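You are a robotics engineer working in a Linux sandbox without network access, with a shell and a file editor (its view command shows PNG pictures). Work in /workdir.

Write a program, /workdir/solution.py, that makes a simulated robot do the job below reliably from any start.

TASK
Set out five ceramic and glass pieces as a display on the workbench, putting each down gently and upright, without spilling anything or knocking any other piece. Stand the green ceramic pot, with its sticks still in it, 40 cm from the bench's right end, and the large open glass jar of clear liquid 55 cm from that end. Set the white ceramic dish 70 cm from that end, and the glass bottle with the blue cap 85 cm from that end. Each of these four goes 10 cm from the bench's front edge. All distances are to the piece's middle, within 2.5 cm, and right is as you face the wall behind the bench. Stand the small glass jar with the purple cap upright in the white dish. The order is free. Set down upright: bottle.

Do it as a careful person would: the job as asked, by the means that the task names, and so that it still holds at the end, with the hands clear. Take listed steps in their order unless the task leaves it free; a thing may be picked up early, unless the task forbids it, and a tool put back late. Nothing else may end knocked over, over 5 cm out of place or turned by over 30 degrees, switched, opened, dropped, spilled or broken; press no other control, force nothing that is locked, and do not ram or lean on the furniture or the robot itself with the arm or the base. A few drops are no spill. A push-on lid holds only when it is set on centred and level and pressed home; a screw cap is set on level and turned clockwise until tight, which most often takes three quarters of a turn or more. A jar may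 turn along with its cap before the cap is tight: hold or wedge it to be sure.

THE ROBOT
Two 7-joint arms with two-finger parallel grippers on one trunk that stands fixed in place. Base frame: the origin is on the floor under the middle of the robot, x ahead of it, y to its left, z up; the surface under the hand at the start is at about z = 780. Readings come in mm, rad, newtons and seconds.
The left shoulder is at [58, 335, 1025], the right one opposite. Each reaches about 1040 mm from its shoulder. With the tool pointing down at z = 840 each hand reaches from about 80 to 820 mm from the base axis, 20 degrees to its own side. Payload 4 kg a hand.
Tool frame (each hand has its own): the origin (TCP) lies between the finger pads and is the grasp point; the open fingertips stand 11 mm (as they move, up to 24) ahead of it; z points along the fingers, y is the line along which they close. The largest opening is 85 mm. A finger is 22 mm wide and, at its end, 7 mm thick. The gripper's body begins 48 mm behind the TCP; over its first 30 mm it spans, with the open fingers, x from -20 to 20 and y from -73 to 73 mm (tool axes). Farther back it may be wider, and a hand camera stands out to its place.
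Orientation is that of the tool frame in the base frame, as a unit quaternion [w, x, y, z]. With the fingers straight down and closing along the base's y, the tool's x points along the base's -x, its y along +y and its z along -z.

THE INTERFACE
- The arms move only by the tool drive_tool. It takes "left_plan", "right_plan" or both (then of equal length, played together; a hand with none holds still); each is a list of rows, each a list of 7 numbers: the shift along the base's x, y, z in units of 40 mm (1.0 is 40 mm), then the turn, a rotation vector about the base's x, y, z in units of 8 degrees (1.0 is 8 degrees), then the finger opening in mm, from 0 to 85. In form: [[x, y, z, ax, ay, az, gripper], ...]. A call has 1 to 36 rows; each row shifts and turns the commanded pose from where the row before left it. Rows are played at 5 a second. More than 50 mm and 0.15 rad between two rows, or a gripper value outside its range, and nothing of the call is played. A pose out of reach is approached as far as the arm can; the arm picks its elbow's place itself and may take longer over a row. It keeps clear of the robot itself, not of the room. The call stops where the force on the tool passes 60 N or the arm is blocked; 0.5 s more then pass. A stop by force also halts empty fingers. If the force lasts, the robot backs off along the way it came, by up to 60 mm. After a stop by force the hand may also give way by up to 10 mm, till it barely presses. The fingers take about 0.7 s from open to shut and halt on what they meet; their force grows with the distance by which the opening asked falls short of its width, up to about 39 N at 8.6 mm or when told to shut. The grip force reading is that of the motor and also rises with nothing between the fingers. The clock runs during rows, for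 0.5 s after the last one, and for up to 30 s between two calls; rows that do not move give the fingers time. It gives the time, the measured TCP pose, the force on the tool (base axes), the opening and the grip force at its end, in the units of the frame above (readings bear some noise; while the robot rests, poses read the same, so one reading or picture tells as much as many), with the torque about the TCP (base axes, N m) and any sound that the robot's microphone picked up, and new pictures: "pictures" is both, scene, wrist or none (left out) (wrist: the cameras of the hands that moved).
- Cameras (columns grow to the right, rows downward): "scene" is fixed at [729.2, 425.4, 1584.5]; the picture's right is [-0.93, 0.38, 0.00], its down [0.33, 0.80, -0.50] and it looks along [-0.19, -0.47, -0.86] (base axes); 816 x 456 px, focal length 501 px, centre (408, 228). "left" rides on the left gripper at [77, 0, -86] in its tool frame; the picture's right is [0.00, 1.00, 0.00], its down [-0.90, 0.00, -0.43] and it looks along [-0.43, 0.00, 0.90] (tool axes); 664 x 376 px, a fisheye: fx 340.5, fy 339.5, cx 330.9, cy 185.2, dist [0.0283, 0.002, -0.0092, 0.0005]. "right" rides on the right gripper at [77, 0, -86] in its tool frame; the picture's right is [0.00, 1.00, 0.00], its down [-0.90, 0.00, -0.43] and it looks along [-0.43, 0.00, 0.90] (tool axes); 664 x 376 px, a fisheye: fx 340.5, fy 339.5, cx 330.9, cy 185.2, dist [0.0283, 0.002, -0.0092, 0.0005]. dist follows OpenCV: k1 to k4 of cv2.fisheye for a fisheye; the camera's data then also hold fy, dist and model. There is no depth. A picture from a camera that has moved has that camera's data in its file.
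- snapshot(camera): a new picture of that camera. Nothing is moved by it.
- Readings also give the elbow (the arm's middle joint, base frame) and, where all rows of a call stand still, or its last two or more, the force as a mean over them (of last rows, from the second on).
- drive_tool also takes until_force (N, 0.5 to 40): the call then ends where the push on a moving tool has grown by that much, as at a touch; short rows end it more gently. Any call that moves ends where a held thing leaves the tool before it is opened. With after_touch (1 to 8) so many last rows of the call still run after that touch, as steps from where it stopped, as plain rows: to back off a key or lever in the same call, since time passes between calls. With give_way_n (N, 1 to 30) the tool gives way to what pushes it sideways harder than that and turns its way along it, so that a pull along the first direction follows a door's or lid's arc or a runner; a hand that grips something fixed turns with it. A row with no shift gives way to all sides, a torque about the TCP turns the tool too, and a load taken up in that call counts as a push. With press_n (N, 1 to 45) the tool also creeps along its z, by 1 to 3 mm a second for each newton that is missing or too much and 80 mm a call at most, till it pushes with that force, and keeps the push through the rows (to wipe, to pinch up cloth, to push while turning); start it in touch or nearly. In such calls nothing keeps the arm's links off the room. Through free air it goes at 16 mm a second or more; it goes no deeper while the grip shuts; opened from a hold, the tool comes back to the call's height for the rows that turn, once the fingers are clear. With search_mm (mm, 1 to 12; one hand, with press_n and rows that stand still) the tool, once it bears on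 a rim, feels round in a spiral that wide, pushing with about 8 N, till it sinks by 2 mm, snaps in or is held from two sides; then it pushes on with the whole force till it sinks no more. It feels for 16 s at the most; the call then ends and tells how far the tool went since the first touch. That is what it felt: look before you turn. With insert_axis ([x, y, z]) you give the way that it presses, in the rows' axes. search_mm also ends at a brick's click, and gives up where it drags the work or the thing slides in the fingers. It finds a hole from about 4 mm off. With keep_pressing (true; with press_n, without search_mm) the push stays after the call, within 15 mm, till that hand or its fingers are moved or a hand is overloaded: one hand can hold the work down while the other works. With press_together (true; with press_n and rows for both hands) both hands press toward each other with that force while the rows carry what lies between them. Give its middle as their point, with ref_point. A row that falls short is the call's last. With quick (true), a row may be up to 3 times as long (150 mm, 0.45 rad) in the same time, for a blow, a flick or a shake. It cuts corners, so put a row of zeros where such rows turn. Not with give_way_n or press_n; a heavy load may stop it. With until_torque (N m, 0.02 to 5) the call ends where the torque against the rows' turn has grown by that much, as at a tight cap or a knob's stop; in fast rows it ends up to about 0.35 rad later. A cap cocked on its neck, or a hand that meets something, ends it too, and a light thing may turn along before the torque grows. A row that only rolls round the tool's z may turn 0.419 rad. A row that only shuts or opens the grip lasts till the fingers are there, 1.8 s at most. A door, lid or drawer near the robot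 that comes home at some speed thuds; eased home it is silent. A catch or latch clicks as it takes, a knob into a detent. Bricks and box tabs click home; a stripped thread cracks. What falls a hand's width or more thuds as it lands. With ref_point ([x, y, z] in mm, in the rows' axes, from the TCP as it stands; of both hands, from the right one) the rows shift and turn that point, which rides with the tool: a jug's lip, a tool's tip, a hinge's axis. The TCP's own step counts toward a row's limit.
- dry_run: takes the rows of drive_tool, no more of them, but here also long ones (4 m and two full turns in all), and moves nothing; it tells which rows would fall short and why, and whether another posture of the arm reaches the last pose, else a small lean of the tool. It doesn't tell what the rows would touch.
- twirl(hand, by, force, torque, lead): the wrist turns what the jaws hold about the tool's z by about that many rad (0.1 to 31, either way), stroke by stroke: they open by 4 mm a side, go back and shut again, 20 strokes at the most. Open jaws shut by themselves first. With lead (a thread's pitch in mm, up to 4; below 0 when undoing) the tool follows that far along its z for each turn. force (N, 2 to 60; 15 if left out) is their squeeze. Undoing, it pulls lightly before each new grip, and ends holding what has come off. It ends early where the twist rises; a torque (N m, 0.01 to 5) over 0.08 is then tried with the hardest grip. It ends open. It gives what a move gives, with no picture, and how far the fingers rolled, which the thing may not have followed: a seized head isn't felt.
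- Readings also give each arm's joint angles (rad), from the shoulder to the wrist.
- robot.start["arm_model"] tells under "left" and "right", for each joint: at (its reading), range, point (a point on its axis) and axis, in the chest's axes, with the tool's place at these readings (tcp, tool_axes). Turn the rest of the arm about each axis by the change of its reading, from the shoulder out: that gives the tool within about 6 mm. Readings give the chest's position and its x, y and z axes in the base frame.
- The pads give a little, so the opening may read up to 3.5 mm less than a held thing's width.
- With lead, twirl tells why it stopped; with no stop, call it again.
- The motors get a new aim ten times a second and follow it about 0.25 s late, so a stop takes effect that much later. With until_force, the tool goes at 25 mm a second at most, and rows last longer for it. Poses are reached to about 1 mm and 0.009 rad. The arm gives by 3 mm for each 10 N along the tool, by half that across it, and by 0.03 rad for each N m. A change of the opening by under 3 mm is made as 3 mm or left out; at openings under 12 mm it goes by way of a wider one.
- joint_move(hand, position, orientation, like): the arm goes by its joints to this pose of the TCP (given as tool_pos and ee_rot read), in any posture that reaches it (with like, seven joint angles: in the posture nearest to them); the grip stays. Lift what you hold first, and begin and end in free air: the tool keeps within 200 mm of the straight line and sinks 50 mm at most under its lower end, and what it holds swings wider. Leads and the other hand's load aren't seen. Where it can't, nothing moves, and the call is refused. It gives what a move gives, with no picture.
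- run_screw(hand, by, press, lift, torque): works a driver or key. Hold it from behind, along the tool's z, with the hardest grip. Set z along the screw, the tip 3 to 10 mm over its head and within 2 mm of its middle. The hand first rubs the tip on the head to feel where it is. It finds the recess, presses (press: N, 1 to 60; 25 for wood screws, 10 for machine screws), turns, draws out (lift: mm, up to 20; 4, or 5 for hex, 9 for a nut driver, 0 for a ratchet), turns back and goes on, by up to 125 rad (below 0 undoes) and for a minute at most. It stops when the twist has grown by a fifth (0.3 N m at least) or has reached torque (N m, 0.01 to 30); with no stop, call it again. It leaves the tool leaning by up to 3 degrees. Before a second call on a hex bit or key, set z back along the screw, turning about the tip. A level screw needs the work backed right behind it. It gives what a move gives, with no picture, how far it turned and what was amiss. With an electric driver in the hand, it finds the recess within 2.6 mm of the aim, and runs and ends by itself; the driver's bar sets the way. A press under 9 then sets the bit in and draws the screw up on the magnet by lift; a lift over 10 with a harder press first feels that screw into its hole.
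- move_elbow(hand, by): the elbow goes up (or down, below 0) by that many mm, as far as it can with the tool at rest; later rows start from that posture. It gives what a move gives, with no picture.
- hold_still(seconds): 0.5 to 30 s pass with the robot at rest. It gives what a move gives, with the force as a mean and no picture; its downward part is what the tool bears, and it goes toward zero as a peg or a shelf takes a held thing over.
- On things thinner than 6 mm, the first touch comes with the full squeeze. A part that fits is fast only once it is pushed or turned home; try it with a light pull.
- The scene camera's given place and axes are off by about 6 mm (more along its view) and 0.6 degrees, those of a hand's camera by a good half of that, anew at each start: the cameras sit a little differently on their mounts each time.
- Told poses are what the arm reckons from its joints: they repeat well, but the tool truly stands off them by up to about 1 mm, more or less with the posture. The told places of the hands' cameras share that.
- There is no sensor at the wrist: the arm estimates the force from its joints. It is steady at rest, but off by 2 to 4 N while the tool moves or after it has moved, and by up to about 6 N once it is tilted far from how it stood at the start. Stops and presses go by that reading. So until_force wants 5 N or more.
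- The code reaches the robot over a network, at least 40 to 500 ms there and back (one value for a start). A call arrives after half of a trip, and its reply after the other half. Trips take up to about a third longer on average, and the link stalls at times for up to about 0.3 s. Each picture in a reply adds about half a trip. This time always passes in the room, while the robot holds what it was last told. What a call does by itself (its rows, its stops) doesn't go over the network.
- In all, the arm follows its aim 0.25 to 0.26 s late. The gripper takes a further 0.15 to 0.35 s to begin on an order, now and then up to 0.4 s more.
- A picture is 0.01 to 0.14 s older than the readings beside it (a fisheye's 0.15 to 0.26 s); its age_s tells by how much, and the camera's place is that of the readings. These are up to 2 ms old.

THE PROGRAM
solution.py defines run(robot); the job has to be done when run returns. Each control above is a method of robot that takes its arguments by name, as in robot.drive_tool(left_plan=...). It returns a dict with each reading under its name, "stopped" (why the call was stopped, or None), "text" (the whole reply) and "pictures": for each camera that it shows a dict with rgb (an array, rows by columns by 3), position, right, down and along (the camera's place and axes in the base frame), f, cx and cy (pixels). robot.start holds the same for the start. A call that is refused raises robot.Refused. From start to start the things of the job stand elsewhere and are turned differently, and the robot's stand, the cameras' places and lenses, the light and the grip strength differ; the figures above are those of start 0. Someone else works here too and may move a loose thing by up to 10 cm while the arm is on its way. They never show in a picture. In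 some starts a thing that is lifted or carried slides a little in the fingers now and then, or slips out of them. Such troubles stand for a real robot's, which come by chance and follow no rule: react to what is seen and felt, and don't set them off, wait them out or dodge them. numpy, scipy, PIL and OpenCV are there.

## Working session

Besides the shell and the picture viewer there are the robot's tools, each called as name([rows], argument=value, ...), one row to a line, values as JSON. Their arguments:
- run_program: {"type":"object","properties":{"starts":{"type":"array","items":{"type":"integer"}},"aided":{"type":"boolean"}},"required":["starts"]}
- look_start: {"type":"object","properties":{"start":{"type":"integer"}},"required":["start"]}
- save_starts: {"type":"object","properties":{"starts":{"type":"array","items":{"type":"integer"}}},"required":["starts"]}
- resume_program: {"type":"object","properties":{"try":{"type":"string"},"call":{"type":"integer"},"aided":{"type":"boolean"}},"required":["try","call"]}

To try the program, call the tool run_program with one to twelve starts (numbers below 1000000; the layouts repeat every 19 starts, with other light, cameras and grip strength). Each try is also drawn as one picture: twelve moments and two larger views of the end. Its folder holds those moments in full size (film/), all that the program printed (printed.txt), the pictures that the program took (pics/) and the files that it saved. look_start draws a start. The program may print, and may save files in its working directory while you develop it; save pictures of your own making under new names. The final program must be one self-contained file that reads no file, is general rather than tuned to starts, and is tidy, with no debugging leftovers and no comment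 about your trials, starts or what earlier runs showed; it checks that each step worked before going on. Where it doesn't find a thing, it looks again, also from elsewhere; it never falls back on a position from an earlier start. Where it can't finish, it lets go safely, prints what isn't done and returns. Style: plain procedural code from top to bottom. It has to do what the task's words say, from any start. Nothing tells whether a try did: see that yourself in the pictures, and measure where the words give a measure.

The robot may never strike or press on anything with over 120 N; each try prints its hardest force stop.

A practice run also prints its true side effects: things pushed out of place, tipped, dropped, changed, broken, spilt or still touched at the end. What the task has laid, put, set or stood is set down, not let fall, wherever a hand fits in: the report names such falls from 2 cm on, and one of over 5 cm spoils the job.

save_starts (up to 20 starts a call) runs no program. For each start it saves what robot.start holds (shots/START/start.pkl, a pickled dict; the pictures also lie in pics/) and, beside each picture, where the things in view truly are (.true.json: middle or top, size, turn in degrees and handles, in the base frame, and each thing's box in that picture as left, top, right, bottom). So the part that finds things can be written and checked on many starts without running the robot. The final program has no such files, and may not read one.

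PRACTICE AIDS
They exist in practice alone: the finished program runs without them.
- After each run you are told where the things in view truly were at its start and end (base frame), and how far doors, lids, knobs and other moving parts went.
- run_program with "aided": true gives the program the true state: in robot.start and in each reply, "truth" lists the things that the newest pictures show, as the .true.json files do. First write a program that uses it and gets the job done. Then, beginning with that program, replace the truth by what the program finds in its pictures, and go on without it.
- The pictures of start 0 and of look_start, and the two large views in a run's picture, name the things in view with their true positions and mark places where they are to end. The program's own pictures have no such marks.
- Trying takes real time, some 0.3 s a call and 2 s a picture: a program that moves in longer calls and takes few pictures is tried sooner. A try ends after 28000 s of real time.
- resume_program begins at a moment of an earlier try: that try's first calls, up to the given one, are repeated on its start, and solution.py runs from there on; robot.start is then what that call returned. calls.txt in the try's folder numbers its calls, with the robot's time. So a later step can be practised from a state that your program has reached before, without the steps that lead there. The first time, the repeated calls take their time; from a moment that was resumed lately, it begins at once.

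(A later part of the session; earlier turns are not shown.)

```bash
cd /workdir && ls && wc -l main.py && sed -n 1,300p main.py
```

```text
cal1.py
cal2.py
ev1.py
lib0.py
main.py
off1.py
per0.py
per1.py
pics
runs
shots
show.py
solution.py
start0
693 main.py
"""Set out five ceramic and glass pieces in a row along the front of the workbench.

The hand cameras look straight down. Each piece is known by the circle at its top, and the bench by
where its wood ends. Pieces are carried just clear of the bench, round the others, and lowered until
they touch. Lengths are in mm, angles in degrees, places in the base frame.
"""
import cv2
import numpy as np
from scipy import ndimage, optimize, stats
from scipy.spatial.transform import Rotation

# radius, height: the body. ring: radius of the circle seen at its top. cap: depth of a coloured cap.
# width: what the jaws read when they hold it. grip: height at which they hold it.
PIECES = {
    'pot': dict(radius=33, height=85, ring=29.7, cap=0, width=66, grip=62),
    'jar': dict(radius=32, height=86, ring=27.8, cap=0, width=64, grip=60),
    'dish': dict(radius=50, height=25, ring=50.3, cap=0, width=4, grip=12),
    'bottle': dict(radius=24, height=96, ring=14.9, cap=12, width=47, grip=56),
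    'small jar': dict(radius=21, height=56, ring=16.6, cap=12, width=42, grip=34),
}
FROM_RIGHT_END = {'pot': 400, 'jar': 550, 'dish': 700, 'bottle': 850}
FROM_FRONT_EDGE = 100
CLOSE_ENOUGH = 12
DISH_FLOOR, DISH_WALL_RADIUS, DISH_WALL_SLOPE = 4, 45.2, 11
STICK_HEIGHT = 135

SIDE = {'left': 1, 'right': -1}
SHOULDER = np.array([58.0, 335.0, 1025.0])
UPPER_ARM, FOREARM, WRIST_TO_TCP = 421, 314, 309
ELBOW_UP = [0, 0.2, 0, 1.7, 0, 0.8, 0]
FINGER_MARKS = np.array([[-10, -43.5, 11], [11, -44, 6.9], [-10, 43.5, 11], [11, 44, 6.9]])

BENCH_TOP_ABOUT = 780.0
SURVEY_HEIGHT, TRAVEL_HEIGHT, CARRY_HEIGHT = 290, 200, 18
SURVEY_STOPS = {'right': (-600, -350, -150), 'left': (600, 430, 240, 50)}
WOOD = np.array([200, 160, 105], np.float32)
UP = np.array([0.0, 0.0, 1.0])


# ---------------------------------------------------------------- moving

def orientation(yaw=0, lean=25, roll=0):
    """Fingers down with the camera on the far side. At a lean of 25 the camera looks straight down."""
    return Rotation.from_euler('ZYX', [yaw, -lean, roll + 180], degrees=True).as_matrix()


def tool_pose(job, hand):
    turn = Rotation.from_quat(np.roll(job['readings'][hand + '_ee_rot'], -1))
    return np.array(job['readings'][hand + '_tool_pos'], float), turn.as_matrix()


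def drive(job, hand, rows, **options):
    reply = job['robot'].drive_tool(**{hand + '_plan': np.asarray(rows, float).tolist()}, **options)
    job['readings'].update(reply)
    return reply['stopped']


def move(job, hand, target, axes=None, speed=220, **options):
    """Go along a straight line, easing in and out. True if the tool got there."""
    position, now = tool_pose(job, hand)
    axes = now if axes is None else axes
    shift = np.asarray(target) - position
    turn = Rotation.from_matrix(axes @ now.T).as_rotvec(degrees=True)
    seconds = 1.5 * max(np.linalg.norm(shift) / speed, np.linalg.norm(turn) / 38)
    time = np.linspace(0, 1, int(np.clip(5 * seconds + 3, 4, 37)))
    rows = [[*(part * shift / 40), *(part * turn / 8), job['opening'][hand]]
            for part in np.diff(3 * time ** 2 - 2 * time ** 3)]
    stopped = drive(job, hand, rows, **options)
    position, now = tool_pose(job, hand)
    askew = np.degrees(Rotation.from_matrix(axes @ now.T).magnitude())
    return not stopped and np.linalg.norm(position - target) < 4 and askew < 2.5


def move_to_height(job, hand, height, **options):
    """Go straight up or down till the TCP is that far above the bench."""
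    x, y, _ = tool_pose(job, hand)[0]
    return move(job, hand, [x, y, job['top'] + height], **options)


def set_opening(job, hand, width):
    job['opening'][hand] = width
    drive(job, hand, [[0, 0, 0, 0, 0, 0, width]])


def park(job, hand):
    """Bring the hand high up to its own side, elbow up and fingers open."""
    if hand in job['parked']:
        return
    if tool_pose(job, hand)[0][2] < job['top'] + TRAVEL_HEIGHT - 5:
        move_to_height(job, hand, TRAVEL_HEIGHT, speed=100)
    job['opening'][hand] = 85
    place = [530.0, 450.0 * SIDE[hand], job['top'] + SURVEY_HEIGHT]
    turn = np.roll(Rotation.from_matrix(orientation()).as_quat(), 1).tolist()
    try:
        job['readings'].update(job['robot'].joint_move(hand=hand, position=place, orientation=turn, like=ELBOW_UP))
    except job['robot'].Refused:
        move(job, hand, place, orientation())
    job['parked'].add(hand)


def travel(job, hand, target, axes, opening=85):
    """Take the empty hand to a place above all the pieces, with the other hand out of the way."""
    park(job, 'left' if hand == 'right' else 'right')
    job['parked'].discard(hand)
    if tool_pose(job, hand)[0][2] < job['top'] + TRAVEL_HEIGHT - 5:
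        move_to_height(job, hand, TRAVEL_HEIGHT, speed=100)
    job['opening'][hand] = opening
    return move(job, hand, target, axes)


# ---------------------------------------------------------------- pictures

def wood_colour(rgb):
    """The commonest colour among the warmest parts of a picture."""
    pixels = rgb[::4, ::4].reshape(-1, 3) + 1
    pixels = pixels[pixels.sum(axis=1) > 120]
    hue = np.log(pixels[:, :2] / pixels[:, 1:])
    warmth = hue.sum(axis=1)
    low, high = np.percentile(warmth, [75, 90])
    off = np.linalg.norm(hue - np.median(hue[(warmth >= low) & (warmth <= high)], axis=0), axis=1)
    return np.median(pixels[off <= off.min() + 0.1], axis=0)


def take_view(job, hand):
    """A picture of the hand's camera, with its colours scaled so that the bench always looks alike."""
    picture = job['robot'].snapshot(camera=hand)['pictures'][hand]
    rgb = picture['rgb'].astype(np.float32)
    return dict(picture, image=rgb * (WOOD / wood_colour(rgb)), hand=hand, tool=tool_pose(job, hand),
                axes=np.array([picture['right'], picture['down'], picture['along']]))


def eye(job, view):
    return view['position'] + job['mount'][view['hand']] @ view['axes']


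def project(job, view, points):
    local = (points - eye(job, view)) @ view['axes'].T
    aside = np.hypot(local[..., 0], local[..., 1]) + 1e-9
    angle = np.minimum(np.arctan2(aside, local[..., 2]), 1.4)
    bent = angle * np.polyval([*view['dist'][::-1], 1.0], angle ** 2) / aside
    return view['cx'] - 0.5 + view['f'] * bent * local[..., 0], view['cy'] - 0.5 + view['fy'] * bent * local[..., 1]


def colours_at(job, view, places, level):
    """Logarithms of red, green and blue at a 2-D array of places on a level; NaN outside the picture."""
    points = np.dstack([places, np.broadcast_to(level, places.shape[:2])])
    u, v = (part.astype(np.float32) for part in project(job, view, points))
    seen = cv2.remap(view['image'], u, v, cv2.INTER_LINEAR, borderValue=(np.nan,) * 3)
    return np.ascontiguousarray(np.log(seen + 8).transpose(2, 0, 1))


def lattice(origin, first, first_steps, second, second_steps):
    return origin + np.multiply.outer(first_steps, first)[:, None] + np.multiply.outer(second_steps, second)


def compass(count):
    angles = np.linspace(0, 2 * np.pi, count, endpoint=False)
    return np.column_stack([np.cos(angles), np.sin(angles)])


def calibrate(job, hand, views):
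    """Find how the camera sits on its mount from the tops and inner corners of the open fingertips."""
    red = np.median([view['image'][200:285, :, 0] for view in views], axis=0)
    red = cv2.resize(red, None, fx=4, fy=4)
    seen = []
    for first, innermost in ((150, np.max), (374, np.min)):
        patch = red[:, 4 * first:4 * (first + 140)]
        labels, count = ndimage.label(patch < 0.62 * np.median(patch[:60]))
        if count == 0:
            return False
        rows, columns = np.nonzero(labels == 1 + np.bincount(labels.ravel())[1:].argmax())
        seen += [first + (innermost(columns) - 1.5) / 4, 200 + (rows.min() - 1.5) / 4]
    position, axes = views[0]['tool']

    def misfit(shift):
        u, v = project({'mount': {hand: shift}}, views[0], position + FINGER_MARKS @ axes.T)
        return np.array([u[0], v[1], u[2], v[3]]) - seen

    fit = optimize.least_squares(misfit, np.zeros(3))
    if np.abs(fit.fun).max() > 3 or np.linalg.norm(fit.x) > 16:
        return False
    job['mount'][hand] = fit.x
    return True


# ---------------------------------------------------------------- finding the bench

def wood_begins(job, view, places):
    """For each line of places 1 mm apart, the first one where grey floor gives way to wood."""
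    red, _, blue = colours_at(job, view, places, job['top'])
    warmth = np.where(red > np.log(95), red - blue, np.nan)
    windows = np.lib.stride_tricks.sliding_window_view(warmth, 16, axis=1)
    floor, wood = windows[..., :6].max(axis=2), windows[..., 10:].min(axis=2)
    step = np.nan_to_num(np.where((floor < 0.38) & (wood > 0.45), wood - floor, 0)) > 0.15
    return np.array([line[np.argmax(hits) + 9] for line, hits in zip(places, step) if hits.any()]).reshape(-1, 2)


def find_front_edge(job, views):
    points = np.vstack([wood_begins(job, view, lattice(eye(job, view)[:2], [0, 1], np.arange(-250, 251, 10),
                                                       [1, 0], np.arange(-260, 160))) for view in views])
    if len(points) < 12:
        return False
    slope, x = stats.siegelslopes(points[:, 0], points[:, 1])
    if np.mean(np.abs(x + slope * points[:, 1] - points[:, 0]) < 5) < 0.5:
        return False
    job['leftward'] = np.array([slope, 1]) / np.hypot(slope, 1)
    job['inward'] = np.array([1, -slope]) / np.hypot(slope, 1)
    job['front'] = np.array([x, 0.0])
    return True


def find_right_end(job, view):
    below = (eye(job, view)[:2] - job['front']) @ job['leftward']
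    points = wood_begins(job, view, lattice(job['front'], job['inward'], np.arange(20, 260, 6),
                                            job['leftward'], below + np.arange(-300, 250)))
    along = (points - job['front']) @ job['leftward']
    if len(along) < 15 or np.sum(np.abs(along - np.median(along)) < 4) < 15:
        return False
    job['corner'] = job['front'] + np.median(along) * job['leftward']
    return True


def depth(job, places):
    """How far places lie behind the bench's front edge."""
    return (places - job['front']) @ job['inward']


def survey_view(job, hand, y, behind_edge=110):
    x, y = job['front'] + behind_edge * job['inward'] + y * job['leftward']
    travel(job, hand, [x, y, job['top'] + SURVEY_HEIGHT], orientation())
    return take_view(job, hand)


def survey(job):
    """Find the front edge, the cameras' mounts, the bench's height and right end, and the pieces."""
    for x, y in ((530, -330), (620, -200), (480, -450), (700, -330)):
        travel(job, 'right', [x, y, job['top'] + SURVEY_HEIGHT], orientation())
        if find_front_edge(job, [take_view(job, 'right')]):
            break
    else:
        return False
    views = []
    for hand, stops in SURVEY_STOPS.items():
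        row = [survey_view(job, hand, y) for y in stops]
        if not calibrate(job, hand, row):
            calibrate(job, hand, [survey_view(job, hand, y - 40, 140) for y in stops])
        views += row
    sightings = [sighting for view in views for sighting in notice(job, view).values()]
    if len(sightings) >= 3:
        job['top'] = float(np.median([sighting['foot'] for sighting in sightings]))
    return find_front_edge(job, views) and (
        any(find_right_end(job, view) for view in views[:2])
        or any(find_right_end(job, survey_view(job, 'right', y, 80)) for y in (-720, -480, -820)))


# ---------------------------------------------------------------- finding the pieces

def ring_evidence(name, at):
    """How much the colours across a circle look like the top of a piece; 1 or more is sure.

    at(step) gives the logarithms of red, green and blue that far outside the circle.
    """
    if name == 'pot':  # a green rim round a darker inside
        red, green, _ = at(1.5)
        inside = np.maximum(at(-2)[1], at(-6)[1])
        return np.minimum.reduce([green - inside, 6 * (green - red + 0.14), np.log(165) - inside]) / 0.2
    if name == 'jar':  # the glass rim shows as a thin dark line
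        return (np.minimum(np.minimum(at(-3)[1], at(3)[1]), np.log(175)) - at(0)[1]) / 0.2
    inside, outside = at(-2.5), at(2.5)
    if name == 'dish':  # white against anything else
        return np.minimum(inside[2] - outside[2], 3 * (inside[2] - np.log(125))) / 0.3
    if name == 'bottle':  # blue
        tint, around = (blue - red for red, _, blue in (inside, outside))
    else:  # purple
        tint, around = (np.minimum(red, blue) - green for red, green, blue in (inside, outside))
    return np.minimum(tint - around, 4 * tint) / 0.5


def ring_candidates(job, view, name):
    """The two places under the camera where the piece's circle fits best."""
    piece, step = PIECES[name], 1.5
    margin = int((piece['ring'] + 5) / step) + 1
    below = job['front'] + ((eye(job, view)[:2] - job['front']) @ job['leftward']) * job['leftward']
    places = lattice(below, job['inward'], step * np.arange(-margin, 240 + margin),
                     job['leftward'], step * np.arange(-200 - margin, 200 + margin))
    colours = colours_at(job, view, places, job['top'] + piece['height'] - piece['cap'] / 2)
    places = places[margin:-margin, margin:-margin]
    score = np.zeros(places.shape[:2], np.float32)
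    for way in compass(32):
        def at(outward):
            row, column = margin + np.rint((piece['ring'] + outward) / step * way).astype(int)
            return colours[:, row:row + score.shape[0], column:column + score.shape[1]]
        score += np.fmin(np.fmax(ring_evidence(name, at), 0), 1) / 32
    found = []
    while len(found) < 2 and score.max() > 0.45:
        found.append(places[np.unravel_index(score.argmax(), score.shape)])
        score[np.linalg.norm(places - found[-1], axis=2) < 20] = 0
    return found
```

```bash
cd /workdir && sed -n 300,700p main.py
```

```text
def fit_ring(job, view, name, centre, foot):
    """Fit the piece's circle near a guess. Its size tells how high the piece's foot is."""
    piece, ways, camera = PIECES[name], compass(90), eye(job, view)
    for _ in range(3):
        radii = piece['ring'] + np.arange(-4, 4.1, 0.2)
        top = foot + piece['height']
        level = top - piece['cap'] * (ways @ (camera[:2] - centre) > piece['ring'])
        evidence = np.nan_to_num(ring_evidence(name, lambda outward: colours_at(
            job, view, centre + ways[:, None] * (radii + outward)[:, None], level[:, None])))
        peak = evidence.max(axis=1)
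        weight = np.maximum(evidence - 0.6 * peak[:, None], 0) + 1e-9
        reach, clear = weight @ radii / weight.sum(axis=1), peak > 0.4
        if clear.sum() < 20:
            return None
        fit = optimize.least_squares(lambda circle: (ways @ circle[:2] + circle[2] - reach)[clear],
                                     [0, 0, piece['ring']], loss='cauchy', f_scale=0.5)
        centre = centre + fit.x[:2]
    scale = piece['ring'] / fit.x[2]
    return dict(place=centre, scaled_place=camera[:2] + scale * (centre - camera[:2]), scale=scale,
                foot=camera[2] + scale * (top - camera[2]) - piece['height'],
                share=np.sum(np.abs(fit.fun) < 1.2) / len(ways),
                slant=np.degrees(np.arctan2(np.linalg.norm(centre - camera[:2]), camera[2] - top)))


def spot(job, view, name):
    """Where a view shows the piece standing upright, or None."""
    fits = [fit_ring(job, view, name, place, job['top']) for place in ring_candidates(job, view, name)]
    fits = [fit for fit in fits if fit and fit['share'] > 0.7 and abs(fit['scale'] - 1) < 0.07 and fit['slant'] < 45]
    return max(fits, key=lambda fit: fit['share'], default=None)


def find_sticks(job, view, place):
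    """The ways in which sticks lean out of the pot: there wood covers its green rim."""
    ways = compass(72)
    red, green, _ = colours_at(job, view, (place + 31 * ways)[None], job['top'] + PIECES['pot']['height'])[:, 0]
    return ways[(red - green > 0.14) & (red > np.log(110))]


def notice(job, view, held=None):
    """Bring what is known of the pieces up to date with a view, and return what it shows."""
    sightings = {name: spot(job, view, name) for name in PIECES if name != held}
    sightings = {name: sighting for name, sighting in sightings.items() if sighting}
    for name, sighting in sightings.items():
        job['places'][name] = sighting['place']
        if name == 'pot' and sighting['slant'] < 30:
            job['sticks'] = find_sticks(job, view, sighting['place'])
    return sightings


def look_over(job, place):
    """Look down on a place with the nearer hand."""
    hand = 'left' if place[1] > 0 else 'right'
    if hand in job['parked'] and abs(place[1]) < 120:
        hand = next(iter(set(SIDE) - job['parked']), hand)
    travel(job, hand, [min(place[0] - 40, 740), place[1], job['top'] + TRAVEL_HEIGHT], orientation())
    return notice(job, take_view(job, hand))


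def inspect(job, name):
    """Look at a piece where it was last seen, and forget that place if it is not there."""
    sighting = look_over(job, job['places'][name]).get(name)
    if sighting is None:
        del job['places'][name]
    return sighting


def search(job):
    """Look for missing pieces from several rows of viewpoints."""
    for behind_edge, aside in ((60, 90), (170, 0), (110, -60)):
        for hand, stops in SURVEY_STOPS.items():
            for y in stops:
                if len(job['places']) == len(PIECES):
                    return
                notice(job, survey_view(job, hand, y - aside * SIDE[hand], behind_edge))


# ---------------------------------------------------------------- planning

def goal(job, name):
    if name == 'small jar':
        return job['places'].get('dish')
    return job['corner'] + FROM_FRONT_EDGE * job['inward'] + FROM_RIGHT_END[name] * job['leftward']


def in_dish(job, place):
    return 'dish' in job['places'] and np.linalg.norm(place - job['places']['dish']) < 30


def in_place(job, name):
    if name not in job['places']:
        return False
    if name == 'small jar':
        return in_place(job, 'dish') and in_dish(job, job['places'][name])
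    return np.linalg.norm(job['places'][name] - goal(job, name)) < CLOSE_ENOUGH


def hand_balls(axes, offset, opening):
    """Balls (x, y, z, radius) that cover the hand, measured from the foot of the piece that it grips."""
    half, tip = opening / 2, 24 - 13 * (opening / 85) ** 2
    joints = np.array([[5, half + 3, tip - 4], [5, half + 8, tip - 36], [13, half + 26, tip - 51],
                       [13, 55 + half / 6, -63 - half / 1.8]])
    finger = np.vstack([np.linspace(low, high, 4) for low, high in zip(joints, joints[1:])])
    balls = [[x * front, y * side, z, 7] for x, y, z in finger for front in (1, -1) for side in (1, -1)]
    balls += [[0, 0, -70, 22], [0, 0, -105, 38], [0, 0, -150, 45], [-45, 0, -97, 27], [82, 0, -97, 21],
              [60, 25, -150, 28], [60, -25, -150, 28]]
    balls = np.array(balls, float)
    return np.column_stack([balls[:, :3] @ axes.T + offset, balls[:, 3]])


def posts(job, without, sticks=True):
    """Upright cylinders (x, y, radius, height) that cover the standing pieces."""
    found = [[*place, PIECES[name]['radius'], PIECES[name]['height']]
             for name, place in job['places'].items() if name not in without]
    if sticks and 'pot' in job['places']:
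        found += [[*(job['places']['pot'] + 40 * way), 12, STICK_HEIGHT] for way in job['sticks']]
    return np.array(found, float).reshape(-1, 4)


def clearance(places, balls, cylinders):
    """The smallest gap between the balls, put at each of the places, and the cylinders."""
    apart = np.linalg.norm(places[..., None, None, :] + balls[:, None, :2] - cylinders[:, :2], axis=-1)
    gaps = np.hypot(np.maximum(apart - cylinders[:, 2], 0), np.maximum(balls[:, 2:3] - cylinders[:, 3], 0))
    return (gaps - balls[:, 3:]).min(axis=(-2, -1), initial=100)


def strain(job, grip, places, rise=0):
    """How awkward it is for the arm to hold the grip at each of the places; infinite where it cannot."""
    pointing = grip['axes'][:, 2]
    wrist = np.insert(places, 2, job['top'] + rise, axis=-1) + grip['offset'] - WRIST_TO_TCP * pointing
    line = wrist - SHOULDER * [1, SIDE[grip['hand']], 1]
    span = np.linalg.norm(line, axis=-1, keepdims=True)
    way = line / span
    upward = UP - way * way[..., 2:]
    along = (UPPER_ARM ** 2 - FOREARM ** 2 + span ** 2) / (2 * span)
    out = np.sqrt(np.maximum(UPPER_ARM ** 2 - along ** 2, 0))
    forearm = line - along * way - out * upward / np.linalg.norm(upward, axis=-1, keepdims=True)
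    bend = np.degrees(np.arccos(np.clip(forearm @ pointing / FOREARM, -1, 1)))
    span, overhang = span[..., 0], depth(job, wrist[..., :2])
    cost = np.maximum(span - 650, 0) / 4 + 1.5 * np.maximum(22 - bend, 0) + np.maximum(overhang - 190, 0) / 4
    return np.where((span < 718) & (bend < 105) & (overhang < 265), cost, np.inf)


def grips(name):
    """All ways to hold a piece: the dish by its sloping wall, the others across their middle."""
    found = []
    for yaw in range(-90, 91, 15):
        if name == 'dish':
            for side in (1, -1):
                axes = orientation(yaw, 0, side * DISH_WALL_SLOPE)
                inward = np.array([*axes[:2, 2], 0]) / np.linalg.norm(axes[:2, 2])
                offset = PIECES[name]['grip'] * UP - DISH_WALL_RADIUS * inward - 24 * axes[:, 2]
                found.append(dict(axes=axes, offset=offset, cost=abs(yaw) / 30 - 3 * inward[0]))
        else:
            found += [dict(axes=orientation(yaw, lean), offset=PIECES[name]['grip'] * UP,
                           cost=abs(yaw) / 10 + abs(lean - 22) / 4) for lean in (8, 15, 22, 30, 38)]
    return [dict(grip, hand=hand) for grip in found for hand in SIDE]


def carry_height(job, name, start, target):
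    over_rim = name == 'small jar' and (in_dish(job, start) or in_dish(job, target))
    return PIECES['dish']['height'] + 13 if over_rim else CARRY_HEIGHT


def room_at(job, name, grip, place):
    """The gap left for the piece and the open hand round it, standing at a place."""
    without = {name, 'dish'} if name == 'small jar' and in_dish(job, place) else {name}
    own_place = name != 'pot' or np.linalg.norm(place - job['places'][name]) < 5
    hand = hand_balls(grip['axes'], grip['offset'], PIECES[name]['width'] + 19)
    return clearance(place, hand, posts(job, without, sticks=own_place))


def find_route(job, name, grip, start, target):
    """The corner by way of which the piece passes the others best, with the cost of that route, or None."""
    piece, rise = PIECES[name], carry_height(job, name, start, target)
    balls = np.vstack([hand_balls(grip['axes'], grip['offset'] + rise * UP, piece['width']),
                       [0, 0, 0, piece['radius']]])
    others = posts(job, {name, 'dish'} if rise > CARRY_HEIGHT else {name}, sticks=name != 'pot')
    middle = (start + target) / 2
    corners = lattice(middle, job['inward'], np.arange(-150, 151, 30),
                      job['leftward'], np.arange(-240, 241, 40)).reshape(-1, 2)
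    corners = corners[(depth(job, corners) > piece['radius']) & (depth(job, corners) < 270)]
    least = min(5, clearance(start, balls, others) - 0.5)
    best = None
    for corner in [middle, *corners]:
        cost = (np.linalg.norm(corner - start) + np.linalg.norm(target - corner)
                - np.linalg.norm(target - start)) / 10
        if best and cost >= best['cost']:
            continue
        path = np.vstack([np.linspace(start, corner, 16), np.linspace(corner, target, 16)])
        gaps = clearance(path, balls, others)
        cost += np.mean(np.maximum(30 - gaps, 0) ** 2) / 2 + strain(job, grip, path, rise).max()
        if gaps.min() > least and cost < (best['cost'] if best else np.inf):
            best = dict(cost=cost, stops=[target] if corner is middle else [corner, target])
    return best


def is_free(job, name, place):
    without = {name, 'dish'} if name == 'small jar' and in_dish(job, place) else {name}
    body = np.array([[0, 0, 0, PIECES[name]['radius']]], float)
    return clearance(place, body, posts(job, without, sticks=False)) > 10


def plan(job, name, target):
    """The best grip for taking a piece to a free place, or None."""
    start = job['places'][name]
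    jar_inside = name == 'dish' and 'small jar' in job['places'] and in_dish(job, job['places']['small jar'])
    if jar_inside or not is_free(job, name, target):
        return None
    options = []
    for grip in grips(name):
        ends = np.array([start, target])
        effort = max(strain(job, grip, ends).max(), strain(job, grip, ends, 90).max())
        room = min(room_at(job, name, grip, start), room_at(job, name, grip, target))
        if room > 4 and np.isfinite(effort):
            failed = sum(hand == grip['hand'] and np.allclose(axes, grip['axes'], atol=0.3)
                         for hand, axes in job['failed'].get(name, []))
            cost = effort + max(22 - room, 0) ** 2 / 8 + 3 * (grip['hand'] in job['parked']) + 15 * failed
            options.append(dict(grip, cost=grip['cost'] + cost))
    best = None
    for grip in sorted(options, key=lambda option: option['cost'])[:40]:
        if best and grip['cost'] >= best['cost']:
            break
        route = find_route(job, name, grip, start, target)
        if route and (best is None or grip['cost'] + route['cost'] / 2 < best['cost']):
            best = dict(grip, cost=grip['cost'] + route['cost'] / 2)
    return best


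def next_move(job):
    """The piece to move next and its target: its goal if possible, else a place out of the way."""
    waiting = [name for name in PIECES if name in job['places'] and not in_place(job, name)]
    ready = [name for name in waiting if name != 'small jar' or in_place(job, 'dish')]
    plans = [(name, plan(job, name, goal(job, name))) for name in ready]
    plans = [(grip['cost'] + 12 * rank, name) for rank, (name, grip) in enumerate(plans) if grip]
    if plans:
        name = min(plans)[1]
        return name, goal(job, name)
    goals = np.array([goal(job, name) for name in FROM_RIGHT_END])
    spare = lattice(job['corner'], job['inward'], np.array([100, 215]),
                    job['leftward'], np.arange(300, 1200, 50)).reshape(-1, 2)
    spare = spare[np.linalg.norm(spare[:, None] - goals, axis=2).min(axis=1) > 110]
    for name in sorted(waiting, key=lambda name: np.linalg.norm(goals - job['places'][name], axis=1).min()):
        away = np.linalg.norm(spare - job['places'][name], axis=1)
        for place in spare[np.argsort(away)][np.sort(away) > 60][:10]:
            if name not in job['set_aside'] and plan(job, name, place):
                job['set_aside'].add(name)
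                return name, place
    return None


# ---------------------------------------------------------------- handling

def holding(job, hand, name):
    return job['readings'][hand + '_grip_width'] > PIECES[name]['width'] / 2


def let_go(job, hand, name):
    """Open the fingers a little and lift them clear."""
    set_opening(job, hand, PIECES[name]['width'] + 14)
    position = tool_pose(job, hand)[0]
    move(job, hand, position + 60 * UP, speed=70)
    job['held'] = None


def pick_up(job, name, grip, foot):
    """Come down on the piece, looking again from just above it, and grip it. True if it is held."""
    hand, piece, place = grip['hand'], PIECES[name], job['places'][name]
    x, y = place + grip['offset'][:2]
    above = max(piece['height'] + 38, 90)
    if not (travel(job, hand, [x, y, job['top'] + TRAVEL_HEIGHT], grip['axes'], piece['width'] + 19)
            and move(job, hand, [x, y, job['top'] + above], grip['axes'], speed=100)):
        job['failed'].setdefault(name, []).append((hand, grip['axes']))
        return False
    sighting = notice(job, take_view(job, hand)).get(name)
    if sighting is None or np.linalg.norm(sighting['place'] - place) > 8:
        print(f'The {name} is not where it was; looking again.')
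        return False
    hold = np.append(sighting['place'], foot) + grip['offset']
    if not (room_at(job, name, grip, sighting['place']) > 2
            and move(job, hand, [*hold[:2], job['top'] + above], grip['axes'])
            and move(job, hand, hold, grip['axes'], speed=25, until_force=9)):
        print(f'The way down to the {name} is not clear.')
        job['failed'].setdefault(name, []).append((hand, grip['axes']))
        return False
    set_opening(job, hand, piece['width'] + 6)
    set_opening(job, hand, 0)
    job['held'] = hand, name
    if holding(job, hand, name) and abs(job['readings'][hand + '_grip_width'] - piece['width']) < 5:
        return True
    print(f'The fingers did not close on the {name} properly.')
    job['failed'].setdefault(name, []).append((hand, grip['axes']))
    let_go(job, hand, name)
    return False


def carry(job, name, grip, target):
    """Lift the piece and take it over its target. True if it is there and still held."""
    hand, start = grip['hand'], job['places'][name]
    rise = carry_height(job, name, start, target)
    lifted = grip['offset'] + (job['top'] + rise) * UP
    if not move(job, hand, np.append(start, 0) + lifted, grip['axes'], speed=35):
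        return False
    notice(job, take_view(job, hand), held=name)
    route = find_route(job, name, grip, start, target)
    if route is None or not holding(job, hand, name):
        return False
    for stop in route['stops']:
        if not (move(job, hand, np.append(stop, 0) + lifted, grip['axes'], speed=90) and holding(job, hand, name)):
            return False
        notice(job, take_view(job, hand), held=name)
    return True


def set_down(job, hand, name):
    """Lower the piece slowly till the bench stops it twice at the same height, and let go."""
    for _ in range(6):
        position = tool_pose(job, hand)[0]
        if not holding(job, hand, name):
            break
        arrived = move(job, hand, position - 45 * UP, speed=12, until_force=5)
        if not arrived and position[2] - tool_pose(job, hand)[0][2] < 2:
            break
    let_go(job, hand, name)


def shift_piece(job, name, target):
    """One attempt to take a piece to a target; what came of it is seen afterwards."""
    into_dish = name == 'small jar' and in_dish(job, target)
    if into_dish and not (inspect(job, 'dish') and in_place(job, 'dish')):
        return
    if into_dish:
        target = job['places']['dish']
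    else:
        look_over(job, target)
    sighting = inspect(job, name)
    grip = sighting and plan(job, name, target)
    if not grip:
        return
    raised = DISH_FLOOR if name == 'small jar' and in_dish(job, sighting['place']) else 0
    if not pick_up(job, name, grip, job['top'] + raised):
        return
    if not carry(job, name, grip, target):
        print(f'The {name} did not get to its place this time.')
    job['places'][name] = (tool_pose(job, grip['hand'])[0] - grip['offset'])[:2]
    set_down(job, grip['hand'], name)
    inspect(job, name)


def display_is_complete(job):
    """Look afresh at every piece of the display."""
    return all(name in job['places'] and inspect(job, name) and in_place(job, name) for name in PIECES)


def arrange(job):
    searches = 0
    for _ in range(24):
        if len(job['places']) < len(PIECES) and searches < 4:
            searches += 1
            search(job)
        if all(in_place(job, name) for name in PIECES):
            if display_is_complete(job):
                return
            continue
        step = next_move(job)
        if step is None:
            return
        shift_piece(job, *step)


def run(robot):
    job = dict(robot=robot, readings=dict(robot.start), top=BENCH_TOP_ABOUT, places={}, sticks=compass(12),
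               mount={hand: np.zeros(3) for hand in SIDE}, opening={hand: 85 for hand in SIDE},
               parked=set(), held=None, failed={}, set_aside=set())
    for hand in SIDE:
        park(job, hand)
    if not survey(job):
        print("Not done: the bench's front edge and right end were not found, so nothing was moved.")
        return
    try:
        arrange(job)
    except robot.Refused as refusal:
        print('A move was refused:', refusal)
        if job['held']:
            set_down(job, *job['held'])
    for hand in SIDE:
        park(job, hand)
    for name in PIECES:
        if name not in job['places']:
            print(f'Not done: the {name} was not found standing upright.')
        elif not in_place(job, name):
            print(f'Not done: the {name} is not in its place.')
        else:
            print(f'The {name} stands {np.linalg.norm(job["places"][name] - goal(job, name)):.0f} mm from its place.')
```

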